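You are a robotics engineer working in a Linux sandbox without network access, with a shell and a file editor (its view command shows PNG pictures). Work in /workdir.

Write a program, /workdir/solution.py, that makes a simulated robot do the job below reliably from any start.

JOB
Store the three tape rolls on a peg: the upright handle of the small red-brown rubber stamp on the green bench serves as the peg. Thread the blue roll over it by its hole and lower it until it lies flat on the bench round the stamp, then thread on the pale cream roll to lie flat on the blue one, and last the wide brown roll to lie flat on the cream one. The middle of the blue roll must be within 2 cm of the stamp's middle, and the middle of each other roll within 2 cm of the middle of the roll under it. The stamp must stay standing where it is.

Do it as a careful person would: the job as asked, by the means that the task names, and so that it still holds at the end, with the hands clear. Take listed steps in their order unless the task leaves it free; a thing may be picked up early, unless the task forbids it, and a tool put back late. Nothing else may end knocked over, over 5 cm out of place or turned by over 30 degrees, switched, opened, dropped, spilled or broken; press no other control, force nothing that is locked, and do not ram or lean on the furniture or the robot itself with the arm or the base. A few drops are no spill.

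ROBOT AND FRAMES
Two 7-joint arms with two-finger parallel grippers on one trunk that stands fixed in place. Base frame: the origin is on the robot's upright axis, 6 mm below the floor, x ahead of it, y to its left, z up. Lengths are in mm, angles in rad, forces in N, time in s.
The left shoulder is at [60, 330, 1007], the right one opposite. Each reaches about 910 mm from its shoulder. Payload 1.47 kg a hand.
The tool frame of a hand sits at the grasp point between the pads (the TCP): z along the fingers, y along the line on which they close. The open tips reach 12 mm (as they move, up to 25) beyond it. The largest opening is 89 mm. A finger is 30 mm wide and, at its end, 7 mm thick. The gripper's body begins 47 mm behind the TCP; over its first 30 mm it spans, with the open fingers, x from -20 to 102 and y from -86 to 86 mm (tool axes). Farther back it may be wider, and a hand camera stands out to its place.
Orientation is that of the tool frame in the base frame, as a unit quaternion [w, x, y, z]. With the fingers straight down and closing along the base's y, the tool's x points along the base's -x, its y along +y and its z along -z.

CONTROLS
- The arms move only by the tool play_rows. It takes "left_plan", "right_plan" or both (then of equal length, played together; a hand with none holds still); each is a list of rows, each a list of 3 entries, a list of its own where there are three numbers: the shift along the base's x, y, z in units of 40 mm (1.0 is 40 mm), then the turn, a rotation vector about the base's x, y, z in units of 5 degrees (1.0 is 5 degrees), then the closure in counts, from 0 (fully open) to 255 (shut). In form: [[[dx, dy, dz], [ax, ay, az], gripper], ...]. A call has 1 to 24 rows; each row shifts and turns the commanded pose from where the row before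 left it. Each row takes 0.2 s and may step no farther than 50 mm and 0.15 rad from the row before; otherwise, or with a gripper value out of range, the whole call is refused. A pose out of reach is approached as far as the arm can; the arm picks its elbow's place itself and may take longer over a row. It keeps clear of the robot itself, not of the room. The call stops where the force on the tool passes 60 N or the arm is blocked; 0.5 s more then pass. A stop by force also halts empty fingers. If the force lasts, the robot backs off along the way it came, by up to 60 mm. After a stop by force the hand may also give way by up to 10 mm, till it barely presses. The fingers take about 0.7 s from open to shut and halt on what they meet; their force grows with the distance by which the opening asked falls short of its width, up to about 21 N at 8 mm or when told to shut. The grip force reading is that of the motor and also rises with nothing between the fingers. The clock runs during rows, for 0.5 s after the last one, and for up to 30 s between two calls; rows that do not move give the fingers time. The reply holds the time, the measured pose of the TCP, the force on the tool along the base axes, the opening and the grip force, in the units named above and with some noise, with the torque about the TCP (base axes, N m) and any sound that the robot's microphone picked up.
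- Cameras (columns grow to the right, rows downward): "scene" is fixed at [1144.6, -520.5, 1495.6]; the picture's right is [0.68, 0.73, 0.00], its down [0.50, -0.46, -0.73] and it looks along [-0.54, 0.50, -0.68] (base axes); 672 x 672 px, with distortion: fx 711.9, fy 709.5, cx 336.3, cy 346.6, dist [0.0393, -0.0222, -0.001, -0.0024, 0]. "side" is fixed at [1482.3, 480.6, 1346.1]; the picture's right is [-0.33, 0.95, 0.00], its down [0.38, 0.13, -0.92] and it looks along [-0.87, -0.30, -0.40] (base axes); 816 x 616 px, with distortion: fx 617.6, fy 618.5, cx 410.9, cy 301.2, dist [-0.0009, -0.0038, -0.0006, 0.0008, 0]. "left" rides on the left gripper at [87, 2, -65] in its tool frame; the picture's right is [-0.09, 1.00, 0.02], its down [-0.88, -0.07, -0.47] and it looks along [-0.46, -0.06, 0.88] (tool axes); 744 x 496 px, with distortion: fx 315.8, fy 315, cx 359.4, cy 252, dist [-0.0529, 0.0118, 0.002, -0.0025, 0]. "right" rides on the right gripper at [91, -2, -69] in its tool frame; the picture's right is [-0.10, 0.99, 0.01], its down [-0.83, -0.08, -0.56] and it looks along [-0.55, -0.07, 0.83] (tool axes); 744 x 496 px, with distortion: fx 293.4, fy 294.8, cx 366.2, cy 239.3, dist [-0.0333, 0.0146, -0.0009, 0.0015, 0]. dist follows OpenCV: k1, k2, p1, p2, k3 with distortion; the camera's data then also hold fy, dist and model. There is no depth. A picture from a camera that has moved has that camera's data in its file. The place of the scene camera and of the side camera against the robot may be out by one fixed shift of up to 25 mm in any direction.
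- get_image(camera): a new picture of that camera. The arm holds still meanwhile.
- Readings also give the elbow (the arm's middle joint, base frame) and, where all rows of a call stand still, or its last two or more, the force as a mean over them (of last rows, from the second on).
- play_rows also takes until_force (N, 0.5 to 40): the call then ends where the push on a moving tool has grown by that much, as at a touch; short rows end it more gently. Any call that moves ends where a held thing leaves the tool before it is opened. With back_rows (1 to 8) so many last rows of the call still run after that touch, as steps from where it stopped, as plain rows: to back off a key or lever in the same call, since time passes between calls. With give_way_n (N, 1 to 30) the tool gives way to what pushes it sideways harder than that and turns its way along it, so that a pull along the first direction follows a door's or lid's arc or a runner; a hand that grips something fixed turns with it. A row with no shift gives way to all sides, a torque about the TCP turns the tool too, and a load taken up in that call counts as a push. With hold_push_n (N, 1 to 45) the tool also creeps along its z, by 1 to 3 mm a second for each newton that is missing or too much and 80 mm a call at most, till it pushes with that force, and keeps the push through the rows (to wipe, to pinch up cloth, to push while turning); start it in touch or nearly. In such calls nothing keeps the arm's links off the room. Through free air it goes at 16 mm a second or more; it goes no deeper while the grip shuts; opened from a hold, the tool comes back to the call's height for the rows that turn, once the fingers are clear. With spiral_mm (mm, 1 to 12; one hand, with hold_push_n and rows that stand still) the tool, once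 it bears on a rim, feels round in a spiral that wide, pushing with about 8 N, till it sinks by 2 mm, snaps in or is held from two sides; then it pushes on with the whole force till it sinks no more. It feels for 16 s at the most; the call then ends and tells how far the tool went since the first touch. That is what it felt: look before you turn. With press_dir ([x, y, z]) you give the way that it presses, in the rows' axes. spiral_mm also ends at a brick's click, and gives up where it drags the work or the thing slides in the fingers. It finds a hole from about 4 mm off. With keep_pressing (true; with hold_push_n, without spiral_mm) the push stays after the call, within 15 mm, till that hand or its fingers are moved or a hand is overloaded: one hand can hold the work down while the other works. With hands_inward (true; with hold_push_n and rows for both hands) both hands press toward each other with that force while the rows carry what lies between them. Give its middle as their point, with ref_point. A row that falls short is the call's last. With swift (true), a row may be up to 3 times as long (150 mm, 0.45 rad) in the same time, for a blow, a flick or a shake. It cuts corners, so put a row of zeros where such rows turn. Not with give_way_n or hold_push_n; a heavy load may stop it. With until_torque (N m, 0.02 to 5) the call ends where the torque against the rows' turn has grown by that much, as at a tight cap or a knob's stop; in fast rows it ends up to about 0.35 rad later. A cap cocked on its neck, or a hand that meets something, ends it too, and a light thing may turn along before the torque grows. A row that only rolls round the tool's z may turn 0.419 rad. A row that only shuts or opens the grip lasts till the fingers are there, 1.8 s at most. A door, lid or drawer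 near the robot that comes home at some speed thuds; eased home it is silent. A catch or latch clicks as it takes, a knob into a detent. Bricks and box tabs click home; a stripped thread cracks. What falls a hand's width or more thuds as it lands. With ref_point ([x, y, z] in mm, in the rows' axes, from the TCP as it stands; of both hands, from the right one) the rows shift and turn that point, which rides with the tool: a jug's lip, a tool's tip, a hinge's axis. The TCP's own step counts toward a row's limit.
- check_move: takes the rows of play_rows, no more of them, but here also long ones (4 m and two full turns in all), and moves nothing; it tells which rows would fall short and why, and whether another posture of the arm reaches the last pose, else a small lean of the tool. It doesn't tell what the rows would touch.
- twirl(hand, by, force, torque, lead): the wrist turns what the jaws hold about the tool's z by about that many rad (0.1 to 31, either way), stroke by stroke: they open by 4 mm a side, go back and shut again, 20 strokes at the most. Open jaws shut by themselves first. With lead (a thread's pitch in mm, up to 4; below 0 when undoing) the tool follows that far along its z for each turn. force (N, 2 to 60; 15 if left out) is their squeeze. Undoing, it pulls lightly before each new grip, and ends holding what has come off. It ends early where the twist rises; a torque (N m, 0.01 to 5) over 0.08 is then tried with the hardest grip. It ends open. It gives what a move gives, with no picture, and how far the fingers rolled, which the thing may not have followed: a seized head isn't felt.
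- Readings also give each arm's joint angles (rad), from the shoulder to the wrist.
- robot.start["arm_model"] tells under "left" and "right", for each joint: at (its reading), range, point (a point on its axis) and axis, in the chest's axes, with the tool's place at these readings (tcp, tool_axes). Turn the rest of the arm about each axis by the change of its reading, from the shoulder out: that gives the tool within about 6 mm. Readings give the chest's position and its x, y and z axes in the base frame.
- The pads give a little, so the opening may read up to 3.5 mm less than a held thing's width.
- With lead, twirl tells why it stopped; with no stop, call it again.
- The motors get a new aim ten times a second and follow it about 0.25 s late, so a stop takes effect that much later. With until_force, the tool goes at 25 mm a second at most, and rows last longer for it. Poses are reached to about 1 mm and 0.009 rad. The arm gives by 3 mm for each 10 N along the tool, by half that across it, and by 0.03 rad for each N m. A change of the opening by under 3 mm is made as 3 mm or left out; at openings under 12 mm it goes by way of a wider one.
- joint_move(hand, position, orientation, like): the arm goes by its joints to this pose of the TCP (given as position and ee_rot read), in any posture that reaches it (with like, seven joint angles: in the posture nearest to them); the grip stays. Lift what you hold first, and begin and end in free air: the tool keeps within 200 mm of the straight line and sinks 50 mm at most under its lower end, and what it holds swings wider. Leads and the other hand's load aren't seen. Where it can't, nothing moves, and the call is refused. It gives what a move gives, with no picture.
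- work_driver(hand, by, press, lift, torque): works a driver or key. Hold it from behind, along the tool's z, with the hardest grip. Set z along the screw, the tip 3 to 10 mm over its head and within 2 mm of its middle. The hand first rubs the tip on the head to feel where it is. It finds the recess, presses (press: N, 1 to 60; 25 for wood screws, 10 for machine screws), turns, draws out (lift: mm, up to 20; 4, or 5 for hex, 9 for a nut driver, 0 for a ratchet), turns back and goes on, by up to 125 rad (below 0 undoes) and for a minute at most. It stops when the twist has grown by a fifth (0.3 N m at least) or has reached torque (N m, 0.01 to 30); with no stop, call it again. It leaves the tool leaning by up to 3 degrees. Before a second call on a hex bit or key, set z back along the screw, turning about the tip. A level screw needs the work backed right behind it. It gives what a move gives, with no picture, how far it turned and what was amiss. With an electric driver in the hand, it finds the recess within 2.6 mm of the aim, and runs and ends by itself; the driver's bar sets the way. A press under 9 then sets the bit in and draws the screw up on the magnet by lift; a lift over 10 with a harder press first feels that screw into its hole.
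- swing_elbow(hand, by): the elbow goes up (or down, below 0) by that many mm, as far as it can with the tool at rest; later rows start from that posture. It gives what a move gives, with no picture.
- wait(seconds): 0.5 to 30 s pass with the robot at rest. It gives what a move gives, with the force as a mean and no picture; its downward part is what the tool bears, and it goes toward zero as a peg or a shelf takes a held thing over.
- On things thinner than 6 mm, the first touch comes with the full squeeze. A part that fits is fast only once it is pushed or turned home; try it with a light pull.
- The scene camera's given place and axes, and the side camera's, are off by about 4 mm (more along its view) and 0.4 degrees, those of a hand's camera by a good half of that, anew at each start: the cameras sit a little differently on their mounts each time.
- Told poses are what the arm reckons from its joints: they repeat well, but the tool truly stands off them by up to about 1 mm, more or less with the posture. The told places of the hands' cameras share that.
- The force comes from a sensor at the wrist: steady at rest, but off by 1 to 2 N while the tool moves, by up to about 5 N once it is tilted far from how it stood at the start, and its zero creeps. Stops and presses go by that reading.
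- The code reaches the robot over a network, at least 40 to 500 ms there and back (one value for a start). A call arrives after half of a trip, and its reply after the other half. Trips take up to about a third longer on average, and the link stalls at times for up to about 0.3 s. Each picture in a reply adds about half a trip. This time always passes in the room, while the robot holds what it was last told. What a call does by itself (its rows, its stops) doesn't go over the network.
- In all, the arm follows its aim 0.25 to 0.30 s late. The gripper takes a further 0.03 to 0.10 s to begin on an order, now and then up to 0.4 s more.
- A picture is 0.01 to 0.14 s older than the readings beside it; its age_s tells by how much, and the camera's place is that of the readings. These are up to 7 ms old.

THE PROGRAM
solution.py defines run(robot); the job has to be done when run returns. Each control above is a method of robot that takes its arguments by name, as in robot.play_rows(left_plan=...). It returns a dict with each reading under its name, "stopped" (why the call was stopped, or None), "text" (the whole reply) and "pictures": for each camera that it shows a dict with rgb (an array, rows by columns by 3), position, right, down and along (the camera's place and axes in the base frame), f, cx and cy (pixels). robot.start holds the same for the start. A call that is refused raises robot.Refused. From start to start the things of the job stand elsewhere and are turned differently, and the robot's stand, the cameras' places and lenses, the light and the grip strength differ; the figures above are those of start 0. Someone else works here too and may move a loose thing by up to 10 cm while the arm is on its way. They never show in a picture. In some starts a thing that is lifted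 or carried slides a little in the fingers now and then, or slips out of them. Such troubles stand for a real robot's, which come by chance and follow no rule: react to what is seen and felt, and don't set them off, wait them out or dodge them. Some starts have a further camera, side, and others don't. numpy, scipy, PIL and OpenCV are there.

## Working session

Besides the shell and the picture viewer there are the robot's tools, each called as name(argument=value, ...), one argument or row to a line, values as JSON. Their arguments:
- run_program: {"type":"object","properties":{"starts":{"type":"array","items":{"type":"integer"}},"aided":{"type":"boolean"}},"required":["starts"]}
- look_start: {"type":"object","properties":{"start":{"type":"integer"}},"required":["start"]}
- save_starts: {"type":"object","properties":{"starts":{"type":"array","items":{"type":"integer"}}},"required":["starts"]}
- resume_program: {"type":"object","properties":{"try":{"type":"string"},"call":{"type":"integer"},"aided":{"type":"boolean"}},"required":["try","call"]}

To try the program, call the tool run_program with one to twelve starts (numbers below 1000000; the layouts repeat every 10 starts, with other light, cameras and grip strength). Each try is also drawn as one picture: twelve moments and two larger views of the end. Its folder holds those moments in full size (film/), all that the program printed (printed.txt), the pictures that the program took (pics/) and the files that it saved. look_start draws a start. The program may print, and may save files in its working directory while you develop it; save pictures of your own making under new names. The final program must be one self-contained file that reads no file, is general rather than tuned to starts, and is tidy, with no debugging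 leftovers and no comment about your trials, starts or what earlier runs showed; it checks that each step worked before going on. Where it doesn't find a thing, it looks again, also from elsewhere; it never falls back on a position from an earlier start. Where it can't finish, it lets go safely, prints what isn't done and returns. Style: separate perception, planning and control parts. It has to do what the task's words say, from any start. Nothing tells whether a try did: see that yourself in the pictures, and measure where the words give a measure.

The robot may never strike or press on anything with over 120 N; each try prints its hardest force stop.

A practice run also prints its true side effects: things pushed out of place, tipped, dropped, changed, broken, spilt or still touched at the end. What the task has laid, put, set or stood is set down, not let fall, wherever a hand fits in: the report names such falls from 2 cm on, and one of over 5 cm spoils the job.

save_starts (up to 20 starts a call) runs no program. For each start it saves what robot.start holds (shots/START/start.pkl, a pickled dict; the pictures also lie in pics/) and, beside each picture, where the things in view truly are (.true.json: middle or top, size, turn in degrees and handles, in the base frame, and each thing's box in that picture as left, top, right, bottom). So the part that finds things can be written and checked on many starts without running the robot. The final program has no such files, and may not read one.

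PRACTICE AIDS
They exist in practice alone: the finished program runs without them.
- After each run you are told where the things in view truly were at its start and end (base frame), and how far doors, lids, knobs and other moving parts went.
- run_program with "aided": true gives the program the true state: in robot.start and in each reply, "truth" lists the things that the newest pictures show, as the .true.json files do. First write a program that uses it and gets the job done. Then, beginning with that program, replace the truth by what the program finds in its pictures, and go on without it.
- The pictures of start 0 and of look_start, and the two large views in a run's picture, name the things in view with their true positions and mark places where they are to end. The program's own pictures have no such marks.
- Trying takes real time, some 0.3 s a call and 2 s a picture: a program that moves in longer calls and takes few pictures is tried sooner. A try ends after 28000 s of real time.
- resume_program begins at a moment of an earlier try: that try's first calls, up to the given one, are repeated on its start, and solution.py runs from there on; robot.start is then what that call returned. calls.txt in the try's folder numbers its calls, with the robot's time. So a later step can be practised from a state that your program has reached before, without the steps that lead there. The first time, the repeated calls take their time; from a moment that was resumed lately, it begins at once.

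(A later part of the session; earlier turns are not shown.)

run_program(
  starts=[0,1,6],
)

```text
start 0: the program ran to its end; ended at 190 s after 126 calls; force stops 0; side effects: none; picture: runs/008_start0/film.png
truly, at the start (base frame, mm): masking tape middle [735.0, 94.0, 778.0], turned -80.0 degrees; bench back top [649.0, 161.0, 766.0], turned 90.0 degrees; clear tape roll middle [693.0, -238.0, 778.0], turned 129.0 degrees; brown tape roll middle [595.0, 308.0, 790.0], turned 74.0 degrees; rubber stamp middle [673.0, -38.0, 805.0], turned 90.0 degrees
truly, at the end (base frame, mm): masking tape middle [673.0, -38.0, 778.0], turned -96.0 degrees; bench back top [649.0, 161.0, 766.0], turned 90.0 degrees; clear tape roll middle [673.0, -37.0, 803.0], turned 165.0 degrees; brown tape roll middle [674.0, -39.0, 839.0], turned 57.0 degrees; rubber stamp middle [673.0, -38.0, 805.0], turned 90.0 degrees
truly, parts that move: kitchen scale tare button slides from 0 (shut) to 2 (open) mm: -0 at the start, -0 to -0 on the way, -0 at the end
Done: the blue, cream and brown rolls lie stacked round the stamp.

start 1: the program ran to its end; ended at 579 s after 376 calls; force stops 0; side effects: masking tape tipped; masking tape was dropped, not set down; masking tape was let fall 9 cm into its place; picture: runs/008_start1/film.png
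truly, at the start (base frame, mm): masking tape middle [585.0, 138.0, 780.0], turned 24.0 degrees; bench back top [645.0, 200.0, 768.0], turned 91.0 degrees; clear tape roll middle [718.0, -182.0, 780.0], turned 9.0 degrees; brown tape roll middle [631.0, 385.0, 792.0], turned -4.0 degrees; rubber stamp middle [707.0, 35.0, 807.0], turned 91.0 degrees
truly, at the end (base frame, mm): masking tape middle [689.0, 9.0, 821.0], turned 5.0 degrees; bench back top [645.0, 200.0, 768.0], turned 91.0 degrees; clear tape roll middle [718.0, -182.0, 780.0], turned 9.0 degrees; brown tape roll middle [631.0, 385.0, 792.0], turned -4.0 degrees; rubber stamp middle [710.0, 37.0, 807.0], turned 97.0 degrees; oil pad middle [849.0, -102.0, 778.0], turned 97.0 degrees; kitchen scale middle [905.0, -280.0, 777.0], turned 110.0 degrees; kitchen scale tare button middle [967.0, -199.0, 787.0], slid to -0.0 (shut 0.0, open 2.0)
truly, parts that move: kitchen scale tare button slides from 0 (shut) to 2 (open) mm: -0 at the start, -0 to -0 on the way, -0 at the end
Setback: stopped in row 13 (right hand): the held thing left the tool; the commanded pose is now the measured 
Setback: stopped in row 7 (left hand): the held thing left the tool; the commanded pose is now the measured on
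Setback: stopped in row 9 (left hand): the held thing left the tool; the commanded pose is now the measured on
Setback: the blue roll is not where it was
Setback: the blue roll is not where it was
Setback: the blue roll is not where it was
Setback: the blue roll is not where it was
Setback: the blue roll is not where it was
Setback: the blue roll is not where it was
Setback: the blue roll is not where it was
Setback: the blue roll is not where it was
Setback: the right hand fell short of its pose
Setback: the right hand fell short of its pose
Setback: the right hand fell short of its pose
Setback: the right hand fell short of its pose
Setback: the right hand fell short of its pose
Setback: the right hand fell short of its pose
Setback: the right hand fell short of its pose
Setback: the right hand fell short of its pose
Setback: the right hand fell short of its pose
Setback: the right hand fell short of its pose
Setback: the right hand fell short of its pose
Setback: the right hand fell short of its pose
Setback: the right hand fell short of its pose
Not done: too many setbacks. Not on the peg: blue, cream, brown.

start 6: the program ran to its end; ended at 218 s after 127 calls; force stops 0; side effects: none; picture: runs/008_start6/film.png
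truly, at the start (base frame, mm): masking tape middle [639.0, 155.0, 773.0], turned -95.0 degrees; bench back top [675.0, 61.0, 761.0], turned 86.0 degrees; clear tape roll middle [587.0, -285.0, 773.0], turned 73.0 degrees; brown tape roll middle [804.0, 243.0, 785.0], turned 35.0 degrees; rubber stamp middle [749.0, -183.0, 800.0], turned 86.0 degrees
truly, at the end (base frame, mm): masking tape middle [748.0, -184.0, 773.0], turned -111.0 degrees; bench back top [675.0, 61.0, 761.0], turned 86.0 degrees; clear tape roll middle [748.0, -183.0, 798.0], turned 73.0 degrees; brown tape roll middle [749.0, -184.0, 834.0], turned 44.0 degrees; rubber stamp middle [749.0, -183.0, 800.0], turned 86.0 degrees; kitchen scale middle [846.0, -416.0, 770.0], turned 48.0 degrees
truly, parts that move: kitchen scale tare button slides from 0 (shut) to 2 (open) mm: -0 at the start, -0 to -0 on the way, -0 at the end
Done: the blue, cream and brown rolls lie stacked round the stamp.
```

```bash
cd /workdir && ls && wc -l src/*.py && cat src/0_model.py src/1_perception.py
```

```text
__pycache__
build.sh
exp1.py
geo.py
mont.py
off.py
pics
runs
shots
solution.py
src
start0
t1.py
t2.py
v
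  192 src/0_model.py
  418 src/1_perception.py
  218 src/2_planning.py
  106 src/3_control.py
  399 src/4_job.py
   63 src/aided_job.py
   33 src/debug.py
   21 src/grip_test.py
    4 src/quiet.py
 1454 total
"""Thread three tape rolls over the handle of a rubber stamp.

Each roll is pinched by its wall, one finger in its hole. The hand leans along the
wall, which keeps its knuckles off the stamp's knob and lets its camera look down
through the hole. Lengths are in mm, angles in rad, places in the base frame.
"""
from copy import copy
from dataclasses import dataclass, field, replace
from itertools import product

import cv2
import numpy as np
from scipy import fft, ndimage
from scipy.optimize import least_squares
from scipy.spatial.transform import Rotation

# ======================================================================================
# Shapes
# ======================================================================================

UP = np.array([0.0, 0.0, 1.0])
HANDS = {"left": 1, "right": -1}

# Nominal sizes. They seed the fits; the sizes that count are measured.
ORDER = ("blue", "cream", "brown")
HOLE_RADIUS = 37.5
ROLL_RADIUS = {"blue": 56.0, "cream": 50.0, "brown": 51.7}
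ROLL_HEIGHT = {"blue": 25.0, "cream": 24.0, "brown": 48.0}
BLOCK_HALF = np.array([31.0, 15.0])
BLOCK_LEVELS = (3.5, 18.5)
HANDLE_LEVELS = np.array([19.0, 27.0, 36.0, 44.0, 54.0, 63.0, 70.0, 78.0])
HANDLE_RADII = np.array([11.0, 7.5, 7.0, 8.5, 13.5, 16.0, 15.0, 8.0])

# The gripper, in its tool frame. A finger's sections: (z, thickness behind the pad).
FULL_OPENING = 89.0
FINGER_HALF_WIDTH = 15.0
FINGER_SECTIONS = ((24.0, 7.0), (12.0, 8.0), (8.0, 13.0), (-14.0, 14.0), (-36.0, 34.0),
                   (-50.0, 40.0))
FINGER_CORNER = np.array([-FINGER_HALF_WIDTH, 0.0, FINGER_SECTIONS[0][0]])


class Setback(Exception):
    """A step did not go as planned."""


def best_of(scored):
    """The thing with the highest score among (score, thing), or None."""
    return max(scored, key=lambda pair: pair[0], default=(0, None))[1]


def unit(vector):
    return vector / np.linalg.norm(vector, axis=-1, keepdims=True)


def level_direction(angle):
    return np.stack([np.cos(angle), np.sin(angle), np.zeros_like(angle)], axis=-1)


def level_distance(a, b):
    return np.linalg.norm((a - b)[..., :2], axis=-1)


def spokes(count):
    return level_direction(np.linspace(0, 2 * np.pi, count, endpoint=False))


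def turn_between(a, b):
    """The smallest rotation that takes direction a to direction b."""
    return Rotation.from_quat([*np.cross(a, b), 1 + a @ b]).as_matrix()


def column_distance(beside, above):
    """Signed distance to an upright column, from the distances to its side and top."""
    outside = np.hypot(np.maximum(beside, 0), np.maximum(above, 0))
    return outside + np.minimum(np.maximum(beside, above), 0)


@dataclass(frozen=True)
class Pose:
    position: np.ndarray
    axes: np.ndarray

    def place(self, points):
        return self.position + points @ self.axes.T

    def inverse(self):
        return Pose(-self.position @ self.axes, self.axes.T)

    def shifted(self, shift):
        return Pose(self.position + shift, self.axes)

    def step_to(self, other):
        """The shift and the rotation vector that lead to the other pose."""
        turn = Rotation.from_matrix(other.axes @ self.axes.T).as_rotvec()
        return other.position - self.position, turn

    def towards(self, other, share):
        shift, turn = self.step_to(other)
        return Pose(self.position + share * shift,
                    Rotation.from_rotvec(share * turn).as_matrix() @ self.axes)


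@dataclass(frozen=True)
class Roll:
    name: str
    top: np.ndarray  # middle of the upper face
    inner: float
    outer: float
    axis: np.ndarray = field(default_factory=UP.copy)

    @property
    def height(self):
        return ROLL_HEIGHT[self.name] * self.outer / ROLL_RADIUS[self.name]

    @property
    def foot(self):
        return self.top - self.height * self.axis

    @property
    def tilt(self):
        return np.arccos(min(self.axis[2], 1.0))

    def radials(self, count):
        return spokes(count) @ turn_between(UP, self.axis).T

    def moved(self, pose):
        return replace(self, top=pose.place(self.top), axis=pose.axes @ self.axis)

    def lying_on(self, point):
        return replace(self, top=point + self.height * UP, axis=UP)

    def convex_parts(self, margin=0.0):
        rim = (self.outer + margin) * self.radials(32)
        return [np.vstack([self.top + rim, self.foot + rim])]

    def distance(self, points):
        along = (points - self.top) @ self.axis
        across = np.linalg.norm(np.cross(points - self.top, self.axis), axis=-1)
        return column_distance(across - self.outer, along)


@dataclass(frozen=True)
class Stamp:
    foot: np.ndarray  # middle of the underside
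    yaw: float  # direction of the block's long side
    scale: float = 1.0

    @property
    def top(self):
        return self.foot + self.scale * HANDLE_LEVELS[-1] * UP

    @property
    def pose(self):
        return Pose(self.foot, Rotation.from_rotvec(self.yaw * UP).as_matrix())

    def convex_parts(self, margin=0.0):
        long, short = BLOCK_HALF + margin
        block = np.array(list(product((-long, long), (-short, short), BLOCK_LEVELS)))
        rings = [(radius + margin) * spokes(32) + level * UP
                 for level, radius in zip(HANDLE_LEVELS, HANDLE_RADII)]
        parts = [block] + [np.vstack(pair) for pair in zip(rings, rings[1:])]
        return [self.pose.place(self.scale * part) for part in parts]

    def distance(self, points):
        local = self.pose.inverse().place(points) / self.scale
        x, y, z = np.moveaxis(local, -1, 0)
        beside = column_distance(abs(x) - BLOCK_HALF[0], abs(y) - BLOCK_HALF[1])
        block = column_distance(beside, z - BLOCK_LEVELS[1])
        handle = column_distance(np.hypot(x, y) - HANDLE_RADII.max(), z - HANDLE_LEVELS[-1])
        return self.scale * np.minimum(block, handle)


def finger_parts(opening, margin=0.0):
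    """Corner points of the convex pieces of both fingers, in the tool frame."""
    parts = []
    for side in (-1, 1):
        sections = [[(edge * (FINGER_HALF_WIDTH + margin), side * (opening / 2 + y), z + margin)
                     for edge in (-1, 0, 1) for y in (-margin, thickness + margin)]
                    for z, thickness in FINGER_SECTIONS]
        parts += [np.array(a + b) for a, b in zip(sections, sections[1:])]
    return parts


def hand_points(opening):
    """Points over the fingers, body, camera and wrist, in the tool frame."""
    half = opening / 2 + 42
    body = list(product((-20, 20), np.linspace(-half, half, 7), (-47, -77)))
    camera = list(product((70, 110), (-25, 25), (-47, -95)))
    wrist = [spokes(12) * (42, 55, 0) + z * UP for z in range(-80, -261, -45)]
    return np.vstack([*finger_parts(opening), body, camera, *wrist])


# ======================================================================================
# Perception
# ======================================================================================

WORK_MIDDLE = np.array([710.0, 20.0, 0.0])  # the stretch before the robot that is searched
WORK_HALF = np.array([330.0, 640.0])
NEARBY_HALF = np.array([200.0, 200.0])
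MAP_CELL = 5.0
FLAT = np.radians(5)  # a roll that tilts less lies flat
RIM_SHARE = 0.6  # this share of a roll's rims must fit
OUTLINE_LENGTH = 90.0  # this much of the stamp's outline must fit


def plane_grid(middle, half, cell, normal=UP):
    x, y = np.meshgrid(*(np.arange(-reach, reach, cell) for reach in half), indexing="ij")
    return Pose(middle, turn_between(UP, normal)).place(np.stack([x, y, 0 * x], axis=-1))


def white_balance(picture):
    """Channel gains that make the bright, pale parts of a picture grey."""
    rgb = cv2.blur(picture["rgb"].astype(np.float32), (5, 5)).reshape(-1, 3)
    pale = rgb[(rgb.max(axis=1) < 245) & (rgb.max(axis=1) < 1.3 * rgb.min(axis=1))]
    if len(pale) < 500:
        return np.ones(3, np.float32)
    bright = pale[pale.sum(axis=1) >= np.percentile(pale.sum(axis=1), 90)]
    return 1 / np.median(bright / bright.mean(axis=1, keepdims=True), axis=0)


def redness(rgb):
    return np.log((rgb[..., 0] + 4) / (rgb[..., 1] + 4))


def blueness(rgb):
    return np.log((rgb[..., 2] + 4) / (rgb[..., :2].max(axis=-1) + 4))


def is_red(rgb):
    return redness(rgb) > 0.3


def is_green(rgb):
    return (redness(rgb) < -0.1) & (blueness(rgb) < 0.02)


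class View:
    """A picture with its camera's model and a mask of the pixels that may be used."""

    def __init__(self, picture, gains):
        self.rgb = cv2.GaussianBlur(picture["rgb"].astype(np.float32), (0, 0), 0.7) * gains
        self.position = np.array(picture["position"], float)
        self.axes = np.array([picture[key] for key in ("right", "down", "along")], float)
        self.focal = np.array([picture["f"], picture.get("fy", picture["f"])], float)
        self.middle = np.array([picture["cx"], picture["cy"]], float)
        self.dist = np.array(picture.get("dist", np.zeros(5)), float)
        self.usable = np.zeros(self.rgb.shape[:2], np.uint8)
        self.usable[2:-2, 2:-2] = 1

    def _distort(self, flat):
        k1, k2, p1, p2, k3 = self.dist
        x, y = flat[..., 0], flat[..., 1]
        r2 = np.minimum(x * x + y * y, 1.2 * np.sum((self.middle / self.focal) ** 2))
        gain = 1 + r2 * (k1 + r2 * (k2 + r2 * k3))
        return np.stack([x * gain + 2 * p1 * x * y + p2 * (r2 + 2 * x * x),
                         y * gain + 2 * p2 * x * y + p1 * (r2 + 2 * y * y)], axis=-1)

    def pixels(self, points):
        local = (points - self.position) @ self.axes.T
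        flat = np.clip(local[..., :2] / np.maximum(local[..., 2:], 1.0), -5, 5)
        return self._distort(flat) * self.focal + self.middle

    def rays(self, pixels):
        flat = seen = (pixels - self.middle) / self.focal
        for _ in range(8):
            flat = flat + seen - self._distort(flat)
        return flat @ self.axes[:2] + self.axes[2]

    def pixel_size(self, point):
        return max((point - self.position) @ self.axes[2], 1.0) / self.focal[0]

    def sample(self, pixels):
        """The colours at the pixels, and which of them may be used."""
        shape = pixels.shape[:-1]
        spots = pixels.astype(np.float32).reshape(-1, shape[-1], 2)
        rgb = cv2.remap(self.rgb, spots, None, cv2.INTER_LINEAR,
                        borderMode=cv2.BORDER_REPLICATE)
        usable = cv2.remap(self.usable, spots, None, cv2.INTER_NEAREST)
        return rgb.reshape(*shape, 3), usable.reshape(shape) > 0

    def colours(self, points):
        return self.sample(self.pixels(points))

    def shows(self, thing):
        return self.colours(np.vstack(thing.convex_parts()))[1].mean() > 0.4

    def silhouette(self, parts):
        mask = np.zeros_like(self.usable)
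        for part in parts:
            hull = cv2.convexHull(np.round(8 * self.pixels(part)).astype(np.int32))
            cv2.fillConvexPoly(mask, hull, 1, shift=3)
        return mask

    def without(self, parts):
        """The same view, less the pixels that the given convex parts cover."""
        view = copy(self)
        view.usable = self.usable & (1 - self.silhouette(parts))
        return view


def strongest_rise(profiles, offsets):
    """For each profile: where it rises most, favouring its middle, and how steeply."""
    slope = np.gradient(ndimage.gaussian_filter1d(profiles, 1.0, axis=1), offsets, axis=1)
    favour = np.exp(-0.5 * (offsets / offsets[-1]) ** 2)
    best = np.argmax((slope * favour)[:, 1:-1], axis=1) + 1
    rows = np.arange(len(profiles))
    for _ in range(2):
        uphill = np.argmax([slope[rows, best + k] for k in (-1, 0, 1)], axis=0) - 1
        best = np.clip(best + uphill, 1, len(offsets) - 2)
    before, peak, after = (slope[rows, best + k] for k in (-1, 0, 1))
    fraction = 0.5 * (after - before) / np.maximum(2 * peak - before - after, 1e-6)
    where = offsets[best] + np.clip(fraction, -1, 1) * (offsets[1] - offsets[0])
    return where, np.where(peak >= np.maximum(before, after), peak, 0.0)


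def softened(misses, slack):
    """Residuals whose squares add up to a loss that discounts outliers."""
    return np.sign(misses) * slack * np.sqrt(np.log1p((misses / slack) ** 2))


# ---- Bench ---------------------------------------------------------------------------

class BenchMap:
    """Where the bench ends, and where things stand on it that are no part of the job."""

    def __init__(self, views, level, known):
        self.grid = plane_grid(WORK_MIDDLE + level * UP, WORK_HALF, MAP_CELL)
        green = np.zeros(self.grid.shape[:2], bool)
        seen = green.copy()
        parts = [part for thing in known for part in thing.convex_parts(margin=8.0)]
        for view in views:
            rgb, usable = view.without(parts).colours(self.grid)
            green |= usable & is_green(cv2.blur(rgb, (2, 2)))
            seen |= usable
        green = ndimage.binary_opening(green, iterations=2)
        bench = np.zeros(green.shape, np.uint8)
        if green.any():
            hull = cv2.convexHull(cv2.findNonZero(green.astype(np.uint8)))
            cv2.fillConvexPoly(bench, hull, 1)
        self._inland = MAP_CELL * ndimage.distance_transform_edt(bench)
        clutter = ndimage.binary_opening(seen & ~green & (self._inland > 25), iterations=2)
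        self._room = MAP_CELL * ndimage.distance_transform_edt(~clutter)

    def _read(self, chart, points):
        cells = (points[:, :2] - self.grid[0, 0, :2]) / MAP_CELL
        return ndimage.map_coordinates(chart, cells.T, order=1, mode="nearest")

    def inland(self, points):
        """How far inside the bench's edge the points are."""
        return self._read(self._inland, points)

    def room(self, points):
        """How far the points are from the nearest strange thing, seen from above."""
        return self._read(self._room, points)


# ---- Rolls ---------------------------------------------------------------------------

def tape_colour(view, roll):
    """Which roll the upper face looks like, or None."""
    radius = 0.35 * roll.inner + 0.65 * roll.outer
    rgb, usable = view.colours(roll.top + radius * roll.radials(60))
    if usable.mean() < 0.3:
        return None
    rgb = rgb[usable]
    if np.median(blueness(rgb)) > 0.15:
        return "blue"
    if not -0.15 < np.median(redness(rgb)) < 0.35:
        return None
    warmth = np.percentile(np.log((rgb[:, 0] + 4) / (rgb[:, 2] + 4)), 75)
    return "brown" if warmth + np.percentile(redness(rgb), 75) > 0.26 else "cream"


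def roll_guesses(view, name, middle, half, axis):
    """Pairs of concentric circles, square to the axis, that look like the roll."""
    cell, scales = 2.0, np.geomspace(0.78, 1.4, 16)
    grid = plane_grid(middle, half, cell, axis)
    rgb, usable = view.colours(grid)
    shades = np.log(cv2.GaussianBlur(rgb, (0, 0), 0.6) + 15)
    slope = np.gradient(shades, axis=0) + 1j * np.gradient(shades, axis=1)
    edges = usable * (slope ** 2).sum(axis=-1) / ((abs(slope) ** 2).sum(axis=-1) + 0.004)
    spectrum = fft.fft2(edges.astype(np.complex64))
    rows, columns = (cell * count * fft.fftfreq(count) for count in edges.shape)
    offset = (rows[:, None] + 1j * columns).astype(np.complex64)
    reach, facing = abs(offset), np.exp(-2j * np.angle(offset))

    def circle_score(radius):
        ring = np.maximum(1 - abs(reach - np.float32(radius)) / cell, 0)
        return fft.ifft2(spectrum * fft.fft2(ring * facing / ring.sum())).real

    scores = np.array([np.minimum(circle_score(scale * HOLE_RADIUS),
                                  circle_score(scale * ROLL_RADIUS[name])) for scale in scales])
    best = scores.max(axis=0)
    guesses = []
    for i, j in np.argwhere((best == ndimage.maximum_filter(best, 25)) & (best > 0.25)):
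        top = view.position + (grid[i, j] - view.position) / scales[scores[:, i, j].argmax()]
        guess = Roll(name, top, HOLE_RADIUS, ROLL_RADIUS[name], axis)
        if tape_colour(view, guess) == name:
            guesses.append((best[i, j], guess))
    return guesses


def rim_edges(view, roll, span):
    """Rays to the two rims of the upper face, which rim each meets, and how many were sought."""
    pixel = view.pixel_size(roll.top)
    span = max(span, 2.5 * pixel)
    offsets = np.linspace(-span, span, 2 * int(span / (0.6 * pixel)) + 1)
    radials = roll.radials(120)
    rays, is_outer, sought = [], [], 0
    for outer, radius in enumerate((roll.inner, roll.outer)):
        rgb, usable = view.colours(roll.top + (radius + offsets[:, None]) * radials[:, None])
        shade = np.log(rgb[..., 2 if outer and roll.name == "blue" else 0] + 60)
        where, steepness = strongest_rise(-shade if outer else shade, offsets)
        found = usable.all(axis=1) & (steepness * pixel > 0.012)
        points = roll.top + (radius + where[found, None]) * radials[found]
        rays.append(points - view.position)
        is_outer.append(np.full(found.sum(), bool(outer)))
        sought += usable.all(axis=1).sum()
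    return np.vstack(rays), np.concatenate(is_outer), sought


def fit_roll(views, guess, tilting=False, spans=(7.0, 4.0, 2.0, 1.2)):
    """Fit the upper face's rims; gives the roll and the share of the rims that agrees.

    A single view keeps the guess's size, several views measure it.
    """
    firm = 1e3
    size_weight = 0.5 if len(views) > 1 else firm
    tilt_weight = 0.02 if tilting else firm
    weights = np.array([0.01, 0.01, 0.01, size_weight, size_weight, tilt_weight, tilt_weight])

    def changed(change):
        return replace(guess, top=guess.top + change[:3], inner=guess.inner + change[3],
                       outer=guess.outer + change[4],
                       axis=unit(guess.axis + np.append(change[5:] / guess.outer, 0)))

    def misses(change, edges):
        roll, result = changed(change), []
        for view, (rays, is_outer, _) in zip(views, edges):
            to_top = roll.top - view.position
            hits = rays * ((to_top @ roll.axis) / (rays @ roll.axis))[:, None] - to_top
            miss = np.linalg.norm(hits, axis=1) - np.where(is_outer, roll.outer, roll.inner)
            result.append(miss / view.pixel_size(roll.top))
        return result

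    def residuals(change, edges, slack):
        return np.append(softened(np.hstack(misses(change, edges)), slack), weights * change)

    change = np.zeros(7)
    for span in spans:
        edges = [rim_edges(view, changed(change), span) for view in views]
        if sum(len(rays) for rays, _, _ in edges) < 50:
            return guess, 0.0
        change = least_squares(residuals, change, args=(edges, 0.4 * span), x_scale="jac",
                               max_nfev=25).x
    share = min(np.sum(abs(miss) < 1.0) / max(sought, 60)
                for miss, (_, _, sought) in zip(misses(change, edges), edges))
    return changed(change), share if max(abs(change[3:5])) < 6 else 0.0


def measure_roll(views, guess):
    """The roll as it lies, level unless it clearly tilts, and the share of it that fits."""
    roll, share = fit_roll(views, guess, tilting=True)
    flat, flat_share = fit_roll(views, replace(roll if share else guess, axis=UP))
    return (roll, share) if roll.tilt > FLAT and share > flat_share + 0.03 else (flat, flat_share)


def find_roll(view_sets, name, middle, half=NEARBY_HALF, axes=(UP,)):
    """The best sighting of the roll, or None. The views of a set are of one camera."""
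    sightings = []
    for views in view_sets:
        guesses = [guess for view, axis in product(views, axes)
                   for guess in roll_guesses(view, name, middle, half, axis)]
        for score, guess in sorted(guesses, key=lambda pair: -pair[0])[:4]:
            showing = [view for view in views if view.shows(guess)]
            roll, share = measure_roll(showing, guess)
            if share > RIM_SHARE:
                sightings.append((score + share + 0.3 * len(showing), roll))
    return best_of(sightings)


def tilted_axes():
    """The ways in which a roll may lean on something."""
    return [np.sin(tilt) * spoke + np.cos(tilt) * UP
            for tilt, count in ((0.25, 6), (0.5, 12), (0.75, 14)) for spoke in spokes(count)]


def find_held_roll(view, expected):
    """The roll in the fingers, which may have slid down in them, or None."""
    fits = [fit_roll([view], replace(expected, top=expected.top - slide * UP), tilting=True)
            for slide in (0, 6, 12)]
    return best_of((share, roll) for roll, share in fits if share > 0.5)


# ---- Stamp ---------------------------------------------------------------------------

def stamp_guesses(view, level):
    """Red blobs that have the outline of the stamp standing at that height."""
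    red = ndimage.binary_opening(is_red(view.rgb) & (view.usable > 0))
    count, labels, stats, middles = cv2.connectedComponentsWithStats(red.astype(np.uint8))
    guesses = []
    for label in range(1, count):
        ray = view.rays(middles[label])
        if stats[label, cv2.CC_STAT_AREA] < 80 or ray[2] > -0.1:
            continue
        middle = view.position + ray * (level + 32 - view.position[2]) / ray[2]
        if np.any(abs(middle - WORK_MIDDLE)[:2] > WORK_HALF):
            continue
        blob, matches = labels == label, []
        for yaw in np.arange(0, np.pi, np.pi / 12):
            guess = Stamp(middle - 32 * UP, yaw)
            drawn = np.argwhere(view.silhouette(guess.convex_parts()) & view.usable)
            if not len(drawn):
                continue
            ray = view.rays(drawn.mean(axis=0)[::-1])
            drawn_at = view.position + ray * (middle[2] - view.position[2]) / ray[2]
            guess = replace(guess, foot=guess.foot + middle - drawn_at)
            mask = (view.silhouette(guess.convex_parts()) & view.usable) > 0
            matches.append(((mask & blob).sum() / (mask | blob).sum(), guess))
        guesses.append(best_of(match for match in matches if match[0] > 0.45))
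    return [guess for guess in guesses if guess]


def outline_edges(view, stamp, span):
    """Rays to the edges between red and anything else near the stamp's expected outline."""
    contours, _ = cv2.findContours(view.silhouette(stamp.convex_parts()), cv2.RETR_EXTERNAL,
                                   cv2.CHAIN_APPROX_NONE)
    outline = max(contours, key=len, default=[])
    if len(outline) < 30:
        return np.empty((0, 3))
    outline = ndimage.gaussian_filter1d(outline[:, 0].astype(float), 1.5, axis=0, mode="wrap")
    tangents = unit(np.roll(outline, -1, axis=0) - np.roll(outline, 1, axis=0) + 1e-9)
    normals = tangents[:, ::-1] * (-1, 1)
    span = max(span / view.pixel_size(stamp.top), 3.0)
    offsets = np.linspace(-span, span, 2 * int(span / 0.6) + 1)
    rgb, usable = view.sample(outline[:, None] + offsets[:, None] * normals[:, None])
    where, steepness = strongest_rise(-np.clip(redness(rgb), -0.1, 0.6), offsets)
    edge = outline + where[:, None] * normals
    inside, outside = (view.sample(edge + step * normals)[0] for step in (-2.5, 3.0))
    found = usable.all(axis=1) & (steepness > 0.03) & is_red(inside) & ~is_red(outside)
    return view.rays(edge[found])


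def outline_misses(view, rays, stamp):
    """By how many pixels each ray passes outside the stamp."""
    origin = stamp.pose.inverse().place(view.position) / stamp.scale
    rays = rays @ stamp.pose.axes

    def crossings(levels):
        steps = (levels - origin[2]) / rays[:, 2:]
        return origin[0] + steps * rays[:, :1], origin[1] + steps * rays[:, 1:2]

    x, y = crossings(np.linspace(*BLOCK_LEVELS, 16))
    block = np.maximum(abs(x) - BLOCK_HALF[0], abs(y) - BLOCK_HALF[1])
    levels = np.arange(HANDLE_LEVELS[0], HANDLE_LEVELS[-1] + 0.5)
    handle = np.hypot(*crossings(levels)) - np.interp(levels, HANDLE_LEVELS, HANDLE_RADII)
    nearest = np.minimum(block.min(axis=1), handle.min(axis=1))
    return nearest * stamp.scale / view.pixel_size((stamp.foot + stamp.top) / 2)


def fit_stamp(views, guess, spans=(6.0, 3.0, 1.5, 1.5)):
    """Fit the stamp's outline; gives the stamp and the length of outline that agrees, per view.

    A single view keeps the guess's size and height, several views measure them.
    """
    weights = np.array([0.01, 0.01, 0.1, 0.1, 0.5] if len(views) > 1 else
                       [0.01, 0.01, 1e3, 0.1, 1e3])

    def changed(change):
        return Stamp(guess.foot + change[:3], guess.yaw + change[3] / BLOCK_HALF[0],
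                     guess.scale + change[4] / BLOCK_HALF[0])

    def misses(change, edges):
        return [outline_misses(view, rays, changed(change)) for view, rays in zip(views, edges)]

    def residuals(change, edges, slack):
        return np.append(softened(np.hstack(misses(change, edges)), slack), weights * change)

    change = np.zeros(5)
    for span in spans:
        edges = [outline_edges(view, changed(change), span) for view in views]
        if sum(map(len, edges)) < 20:
            return guess, 0.0
        change = least_squares(residuals, change, args=(edges, 0.5 * span), x_scale="jac",
                               max_nfev=25).x
    length = min(np.sum(abs(miss) < 1.2) * view.pixel_size(guess.top)
                 for miss, view in zip(misses(change, edges), views))
    return changed(change), length if 0.85 < changed(change).scale < 1.15 else 0.0


def find_stamp(view_sets, level):
    """The best sighting of the stamp standing free near that height, or None."""
    sightings = []
    for views in view_sets:
        for guess in [guess for view in views for guess in stamp_guesses(view, level)]:
            showing = [view for view in views if view.shows(guess)]
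            stamp, length = fit_stamp(showing, guess)
            if length > OUTLINE_LENGTH:
                sightings.append((length * len(showing), stamp))
    return best_of(sightings)


def knob_in_place(view, stamp):
    """Whether the knob shows where it is expected; a finger or a roll may hide part of it."""
    cap = np.vstack([radius * spokes(24) - drop * UP
                     for radius, drop in ((4, 0), (8, 0), (11, 4), (13, 12))])
    rgb, _ = view.colours(stamp.top + stamp.scale * cap)
    return np.mean(redness(rgb) > 0.22) > 0.12 and np.mean(redness(rgb) < -0.2) < 0.08
```

```bash
cd /workdir && cat src/2_planning.py src/3_control.py
```

```text
# ======================================================================================
# Planning
# ======================================================================================

LEAN = np.radians(50)
HOVER = 28.0  # the fingertips' height over a roll before they go down
HEADROOM = 14.0  # a carried roll's height over the knob
WIDE_PLAY, NARROW_PLAY = 28.0, 7.0  # by how much the fingers open wider than the grip


@dataclass(frozen=True)
class Plan:
    hand: str
    side: int  # which wall is pinched, along the tool's y
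    pick_heading: float
    place_heading: float
    play: float

    def grips_like(self, other):
        return ((self.hand, self.side) == (other.hand, other.side)
                and abs(self.pick_heading - other.pick_heading) < 0.2)


def hand_axes(heading, lean=LEAN):
    """The tool's axes with the fingers pointing down and along the heading, camera on top."""
    ahead = level_direction(heading)
    x = np.cos(lean) * ahead + np.sin(lean) * UP
    z = np.sin(lean) * ahead - np.cos(lean) * UP
    return np.column_stack([x, np.cross(z, x), z])


def grip_depth(roll):
    """How far the fingers' lowest corner goes under the roll's upper face."""
    return min(roll.height - 7.0, 22.0)


def grip_width(roll):
    """The opening on the wall; the inner pad lies across the hole as a chord."""
    half_chord = grip_depth(roll) / np.sin(2 * LEAN) - 2.0
    return roll.outer - np.sqrt(roll.inner ** 2 - half_chord ** 2)


def grip_pose(roll, heading, side):
    axes, depth = hand_axes(heading), grip_depth(roll)
    corner = (side * (roll.outer - grip_width(roll) / 2) * axes[:, 1] - depth * UP
              - depth / np.tan(2 * LEAN) * level_direction(heading))
    tilt = turn_between(UP, roll.axis)
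    return Pose(roll.top + tilt @ (corner - axes @ FINGER_CORNER), tilt @ axes)


def hover_pose(roll, heading, side):
    return grip_pose(roll, heading, side).shifted((grip_depth(roll) + HOVER) * roll.axis)


def holding_pose(held, heading, foot):
    """The pose that has the held roll (given in the tool frame) level, its underside at foot."""
    axes = hand_axes(heading)
    axes = turn_between(axes @ held.axis, UP) @ axes
    return Pose(foot - axes @ held.foot, axes)


def viewing_pose(foot, heading, back, aside):
    """A pose clear over all the things, with the one at foot in view ahead of the fingers."""
    axes = hand_axes(heading)
    return Pose(foot - back * level_direction(heading) + 150 * UP + aside * axes[:, 1], axes)


def peg_viewing_poses(foot, heading, side):
    return [viewing_pose(foot, heading, 108, side * aside) for aside in (70, 0)]


def roll_viewing_pose(roll, heading, side):
    return viewing_pose(roll.foot, heading, 80, side * 20)


class Reach:
    """A rough measure of how well one arm takes a pose."""

    def __init__(self, start, hand):
        model = start["arm_model"][hand]
        joints, tcp = np.array(model["point"]), np.array(model["tcp"])
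        shoulder, elbow, wrist = joints[0], joints[3], joints[4]
        along = unit(tcp - joints[6])
        self.outward = HANDS[hand]
        self.shoulder = shoulder @ np.array(start["chest axes"]) + start["chest position"]
        self.span = np.linalg.norm(elbow - shoulder) + np.linalg.norm(wrist - elbow)
        self.hand_length = (tcp - wrist) @ along
        self.wrist_offset = np.linalg.norm(np.cross(tcp - wrist, along))

    def station(self, ahead, outward, inward_degrees=25, lean=LEAN):
        """A pose a little higher than the shoulder, well over the bench."""
        return Pose(self.shoulder + (ahead, self.outward * outward, 40),
                    hand_axes(-self.outward * np.radians(inward_degrees), lean))

    @property
    def rest(self):
        return self.station(440, 50)

    def unfolding(self, start):
        """From the start pose outward, and then round through the inside to the rest pose."""
        return [Pose(self.station(400, -30).position, start.axes),
                self.station(420, 0, 100, LEAN / 2), self.rest]

    def lookouts(self):
        return [self.station(440, -110), self.rest]

    def lookouts_on(self, point):
        offset = point - self.shoulder
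        ahead = np.clip(offset[0] - 170, 380, 560)
        outward = np.clip(self.outward * offset[1] + 100, -180, 220)
        return [self.station(ahead, outward + step, 35) for step in (-60, 60)]

    def cost(self, pose):
        """Low where the arm is not stretched and the wrist is bent inward."""
        fingers = pose.axes[:, 2]
        heel = pose.position - self.hand_length * fingers
        to_elbow = (self.shoulder - heel) / 2 + 80 * UP
        wrist = heel + self.wrist_offset * unit(to_elbow - (to_elbow @ fingers) * fingers)
        spare = self.span - np.linalg.norm(wrist - self.shoulder)
        out = pose.position - self.shoulder
        bend = self.outward * np.degrees(np.arctan2(np.cross(fingers, out)[2],
                                                    fingers[:2] @ out[:2]))
        if spare < 15 or not (0 if spare < 70 else 25) <= bend <= 100:
            return np.inf
        return (max(70 - spare, 0) / 25) ** 2 + ((bend - 50) / 35) ** 2


def clearance(pose, opening, things):
    points = pose.place(hand_points(opening))
    return min((thing.distance(points).min() for thing in things), default=np.inf)


def clutter_cost(poses, bench, load=()):
    """Strange things may be tall, so the hand and its load had better not be over them."""
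    points = np.vstack([hand_points(50.0), *load])
    crowding = np.array([np.maximum(1 - bench.room(pose.place(points)) / 45, 0)
                         for pose in poses])
    return 12 * np.mean(crowding.max(axis=1) ** 2) + 60 * crowding.mean(axis=1).max()


def route(start, end, bench, load=()):
    """Poses that lead from start to end, bowed towards the robot if clutter is in the way."""
    def by_way_of(bow):
        return [start.towards(end, share).shifted((-bow, 0, 0)) for share in (0.1, 0.9)]

    def cost(bow):
        first, last = by_way_of(bow)
        poses = [first.towards(last, share) for share in np.linspace(0.1, 0.9, 9)]
        return clutter_cost(poses, bench, load) + bow / 8

    bow = min((0, 40, 80, 120), key=cost)
    return (by_way_of(bow) if bow else []) + [end]


def pick_options(roll, side, reach, others, bench):
    """(cost, heading, play) for each way to take the roll by that wall."""
    for heading in np.radians(np.arange(-120, 121, 10)):
        pose = grip_pose(roll, heading, side)
        cost = reach.cost(pose)
        if np.isinf(cost):
            continue
        cost += clutter_cost([pose, roll_viewing_pose(roll, heading, side)], bench)
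        for play, least, extra in ((WIDE_PLAY, 10.0, 0.0), (NARROW_PLAY, -2.0, 10.0)):
            gap = clearance(pose, grip_width(roll) + play, others)
            if gap > least:
                yield cost + extra + (max(28 - gap, 0) / 7) ** 2, heading, play
                break


def place_options(goal, headings, side, reach, others, bench):
    """(cost, heading) for each of the (cost, heading) with which the roll can be laid there."""
    for cost, heading in headings:
        pose = grip_pose(goal, heading, side)
        cost += reach.cost(pose)
        if np.isinf(cost):
            continue
        gap = clearance(pose, grip_width(goal) + NARROW_PLAY, others)
        if gap > 6.0:
            cost += clutter_cost([pose, *peg_viewing_poses(goal.foot, heading, side)], bench)
            yield cost + (max(24 - gap, 0) / 7) ** 2, heading


def any_heading():
    return [(0.0, heading) for heading in np.radians(np.arange(-120, 121, 10))]


def headings_along(stamp):
    """Beside the stamp's block a finger has room only along its long sides."""
    return [((skew / 6) ** 2, stamp.yaw + np.radians(half_turn + skew))
            for half_turn in (0, 180) for skew in (-12, -8, -4, 0, 4, 8, 12)]


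def ranked_plans(roll, goal, headings, reaches, around_roll, around_goal, bench):
    """The ways to bring the roll to the goal with one hand, best first."""
    plans = []
    for (hand, reach), side in product(reaches.items(), (-1, 1)):
        picks = sorted(pick_options(roll, side, reach, around_roll, bench))[:4]
        places = sorted(place_options(goal, headings, side, reach, around_goal, bench))[:4]
        for (pick_cost, pick, play), (place_cost, place) in product(picks, places):
            cost = pick_cost + place_cost + 1 - np.cos(pick - place)
            plans.append((cost, Plan(hand, side, pick, place, play)))
    return [plan for _, plan in sorted(plans, key=lambda pair: pair[0])]


def free_spots(roll, others, bench, cost):
    """A few places on the bench where the roll has room all round, by rising cost."""
    spots = bench.grid[::3, ::3].reshape(-1, 3)
    gaps = [bench.inland(spots) + 15, bench.room(spots)]
    gaps += [thing.distance(spots) for thing in others]
    room = np.min(gaps, axis=0) - roll.outer
    spots, room = spots[room > 25], room[room > 25]
    chosen = []
    for spot in spots[np.argsort(cost(spots) + 2 * np.maximum(60 - room, 0))]:
        if len(chosen) < 6 and all(level_distance(spot, other) > 45 for other in chosen):
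            chosen.append(spot)
    return chosen


# ======================================================================================
# Control
# ======================================================================================

ROW_SHIFT, ROW_TURN, ROWS_PER_CALL = 40.0, np.radians(5), 24
FREE_STEP, CARRY_STEP, GUARDED_STEP, TOUCH_STEP = 35.0, 28.0, 5.0, 2.0  # mm a row
TOUCH_FORCE = 3.0
SHUT = 255


class Arm:
    """One arm with its gripper."""

    def __init__(self, robot, hand):
        self.robot, self.hand = robot, hand
        self.reading = robot.start
        self.closure = 0
        self.sight_error = None  # seen less true place, in the tool frame, once felt out

    @property
    def pose(self):
        w, x, y, z = self.reading[f"{self.hand}_ee_rot"]
        return Pose(np.array(self.reading[f"{self.hand}_position"], float),
                    Rotation.from_quat([x, y, z, w]).as_matrix())

    @property
    def opening(self):
        return self.reading[f"{self.hand}_width"]

    @property
    def holds_something(self):
        return self.closure == SHUT and self.opening > 5

    def _row(self, shift=(0, 0, 0), turn=(0, 0, 0)):
        return [[float(part / ROW_SHIFT) for part in shift],
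                [float(part / ROW_TURN) for part in turn], self.closure]

    def _play(self, rows, **options):
        """Play the rows; tells why they were stopped, if they were."""
        for first in range(0, len(rows), ROWS_PER_CALL):
            plan = {f"{self.hand}_plan": rows[first:first + ROWS_PER_CALL]}
            self.reading = self.robot.play_rows(**plan, **options)
            if self.reading["stopped"]:
                return self.reading["stopped"]
        return None

    def can_follow(self, poses):
        rows = [self._row(*a.step_to(b)) for a, b in zip([self.pose, *poses], poses)]
        return "fall short" not in self.robot.check_move(**{f"{self.hand}_plan": rows})["text"]

    def move(self, *poses, step=FREE_STEP):
        """Go through the poses in straight lines, easing in and out, and come to rest."""
        rows = []
        for start, end in zip([self.pose, *poses], poses):
            shift, turn = start.step_to(end)
            length = max(np.linalg.norm(shift), 300 * np.linalg.norm(turn)) / step
            shares = np.convolve(np.ones(int(length) + 1), np.ones(2 if length > 0.5 else 1))
            rows += [self._row(share * shift, share * turn) for share in shares / shares.sum()]
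        stopped = self._play(rows + [self._row()])
        if stopped:
            raise Setback(stopped)
        shift, turn = self.pose.step_to(poses[-1])
        if np.linalg.norm(shift) > 8 or np.linalg.norm(turn) > 0.08:
            raise Setback(f"the {self.hand} hand fell short of its pose")

    def feel(self, shift, step):
        """Shift slowly until something is touched; tells whether it was."""
        count = int(np.linalg.norm(shift) / step) + 1
        return bool(self._play([self._row(shift / count)] * count, until_force=TOUCH_FORCE))

    def open_to(self, opening):
        self.closure = int(np.clip(round(SHUT * (1 - opening / FULL_OPENING)), 0, SHUT))
        self.pause()

    def pause(self):
        self._play([self._row()] * 2)


class Cameras:
    """Takes colour-corrected views; a hand's own fingers are masked out of them."""

    def __init__(self, robot):
        self.robot = robot
        self.gains = {camera: white_balance(picture)
                      for camera, picture in robot.start["pictures"].items()}
        self.fixed = [camera for camera in self.gains if camera not in HANDS]

    def view(self, camera):
        picture = self.robot.get_image(camera=camera)["pictures"][camera]
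        if camera not in self.gains:
            self.gains[camera] = white_balance(picture)
        return View(picture, self.gains[camera])

    def hand_view(self, arm):
        palm = np.array(list(product((-20, 30), (-60, 60), (-44, -70))))
        parts = [palm, *finger_parts(arm.opening, margin=2.5)]
        return self.view(arm.hand).without([arm.pose.place(part) for part in parts])

    def views_from(self, arm, poses):
        views = []
        for pose in poses:
            arm.move(pose)
            views.append(self.hand_view(arm))
        return views
```

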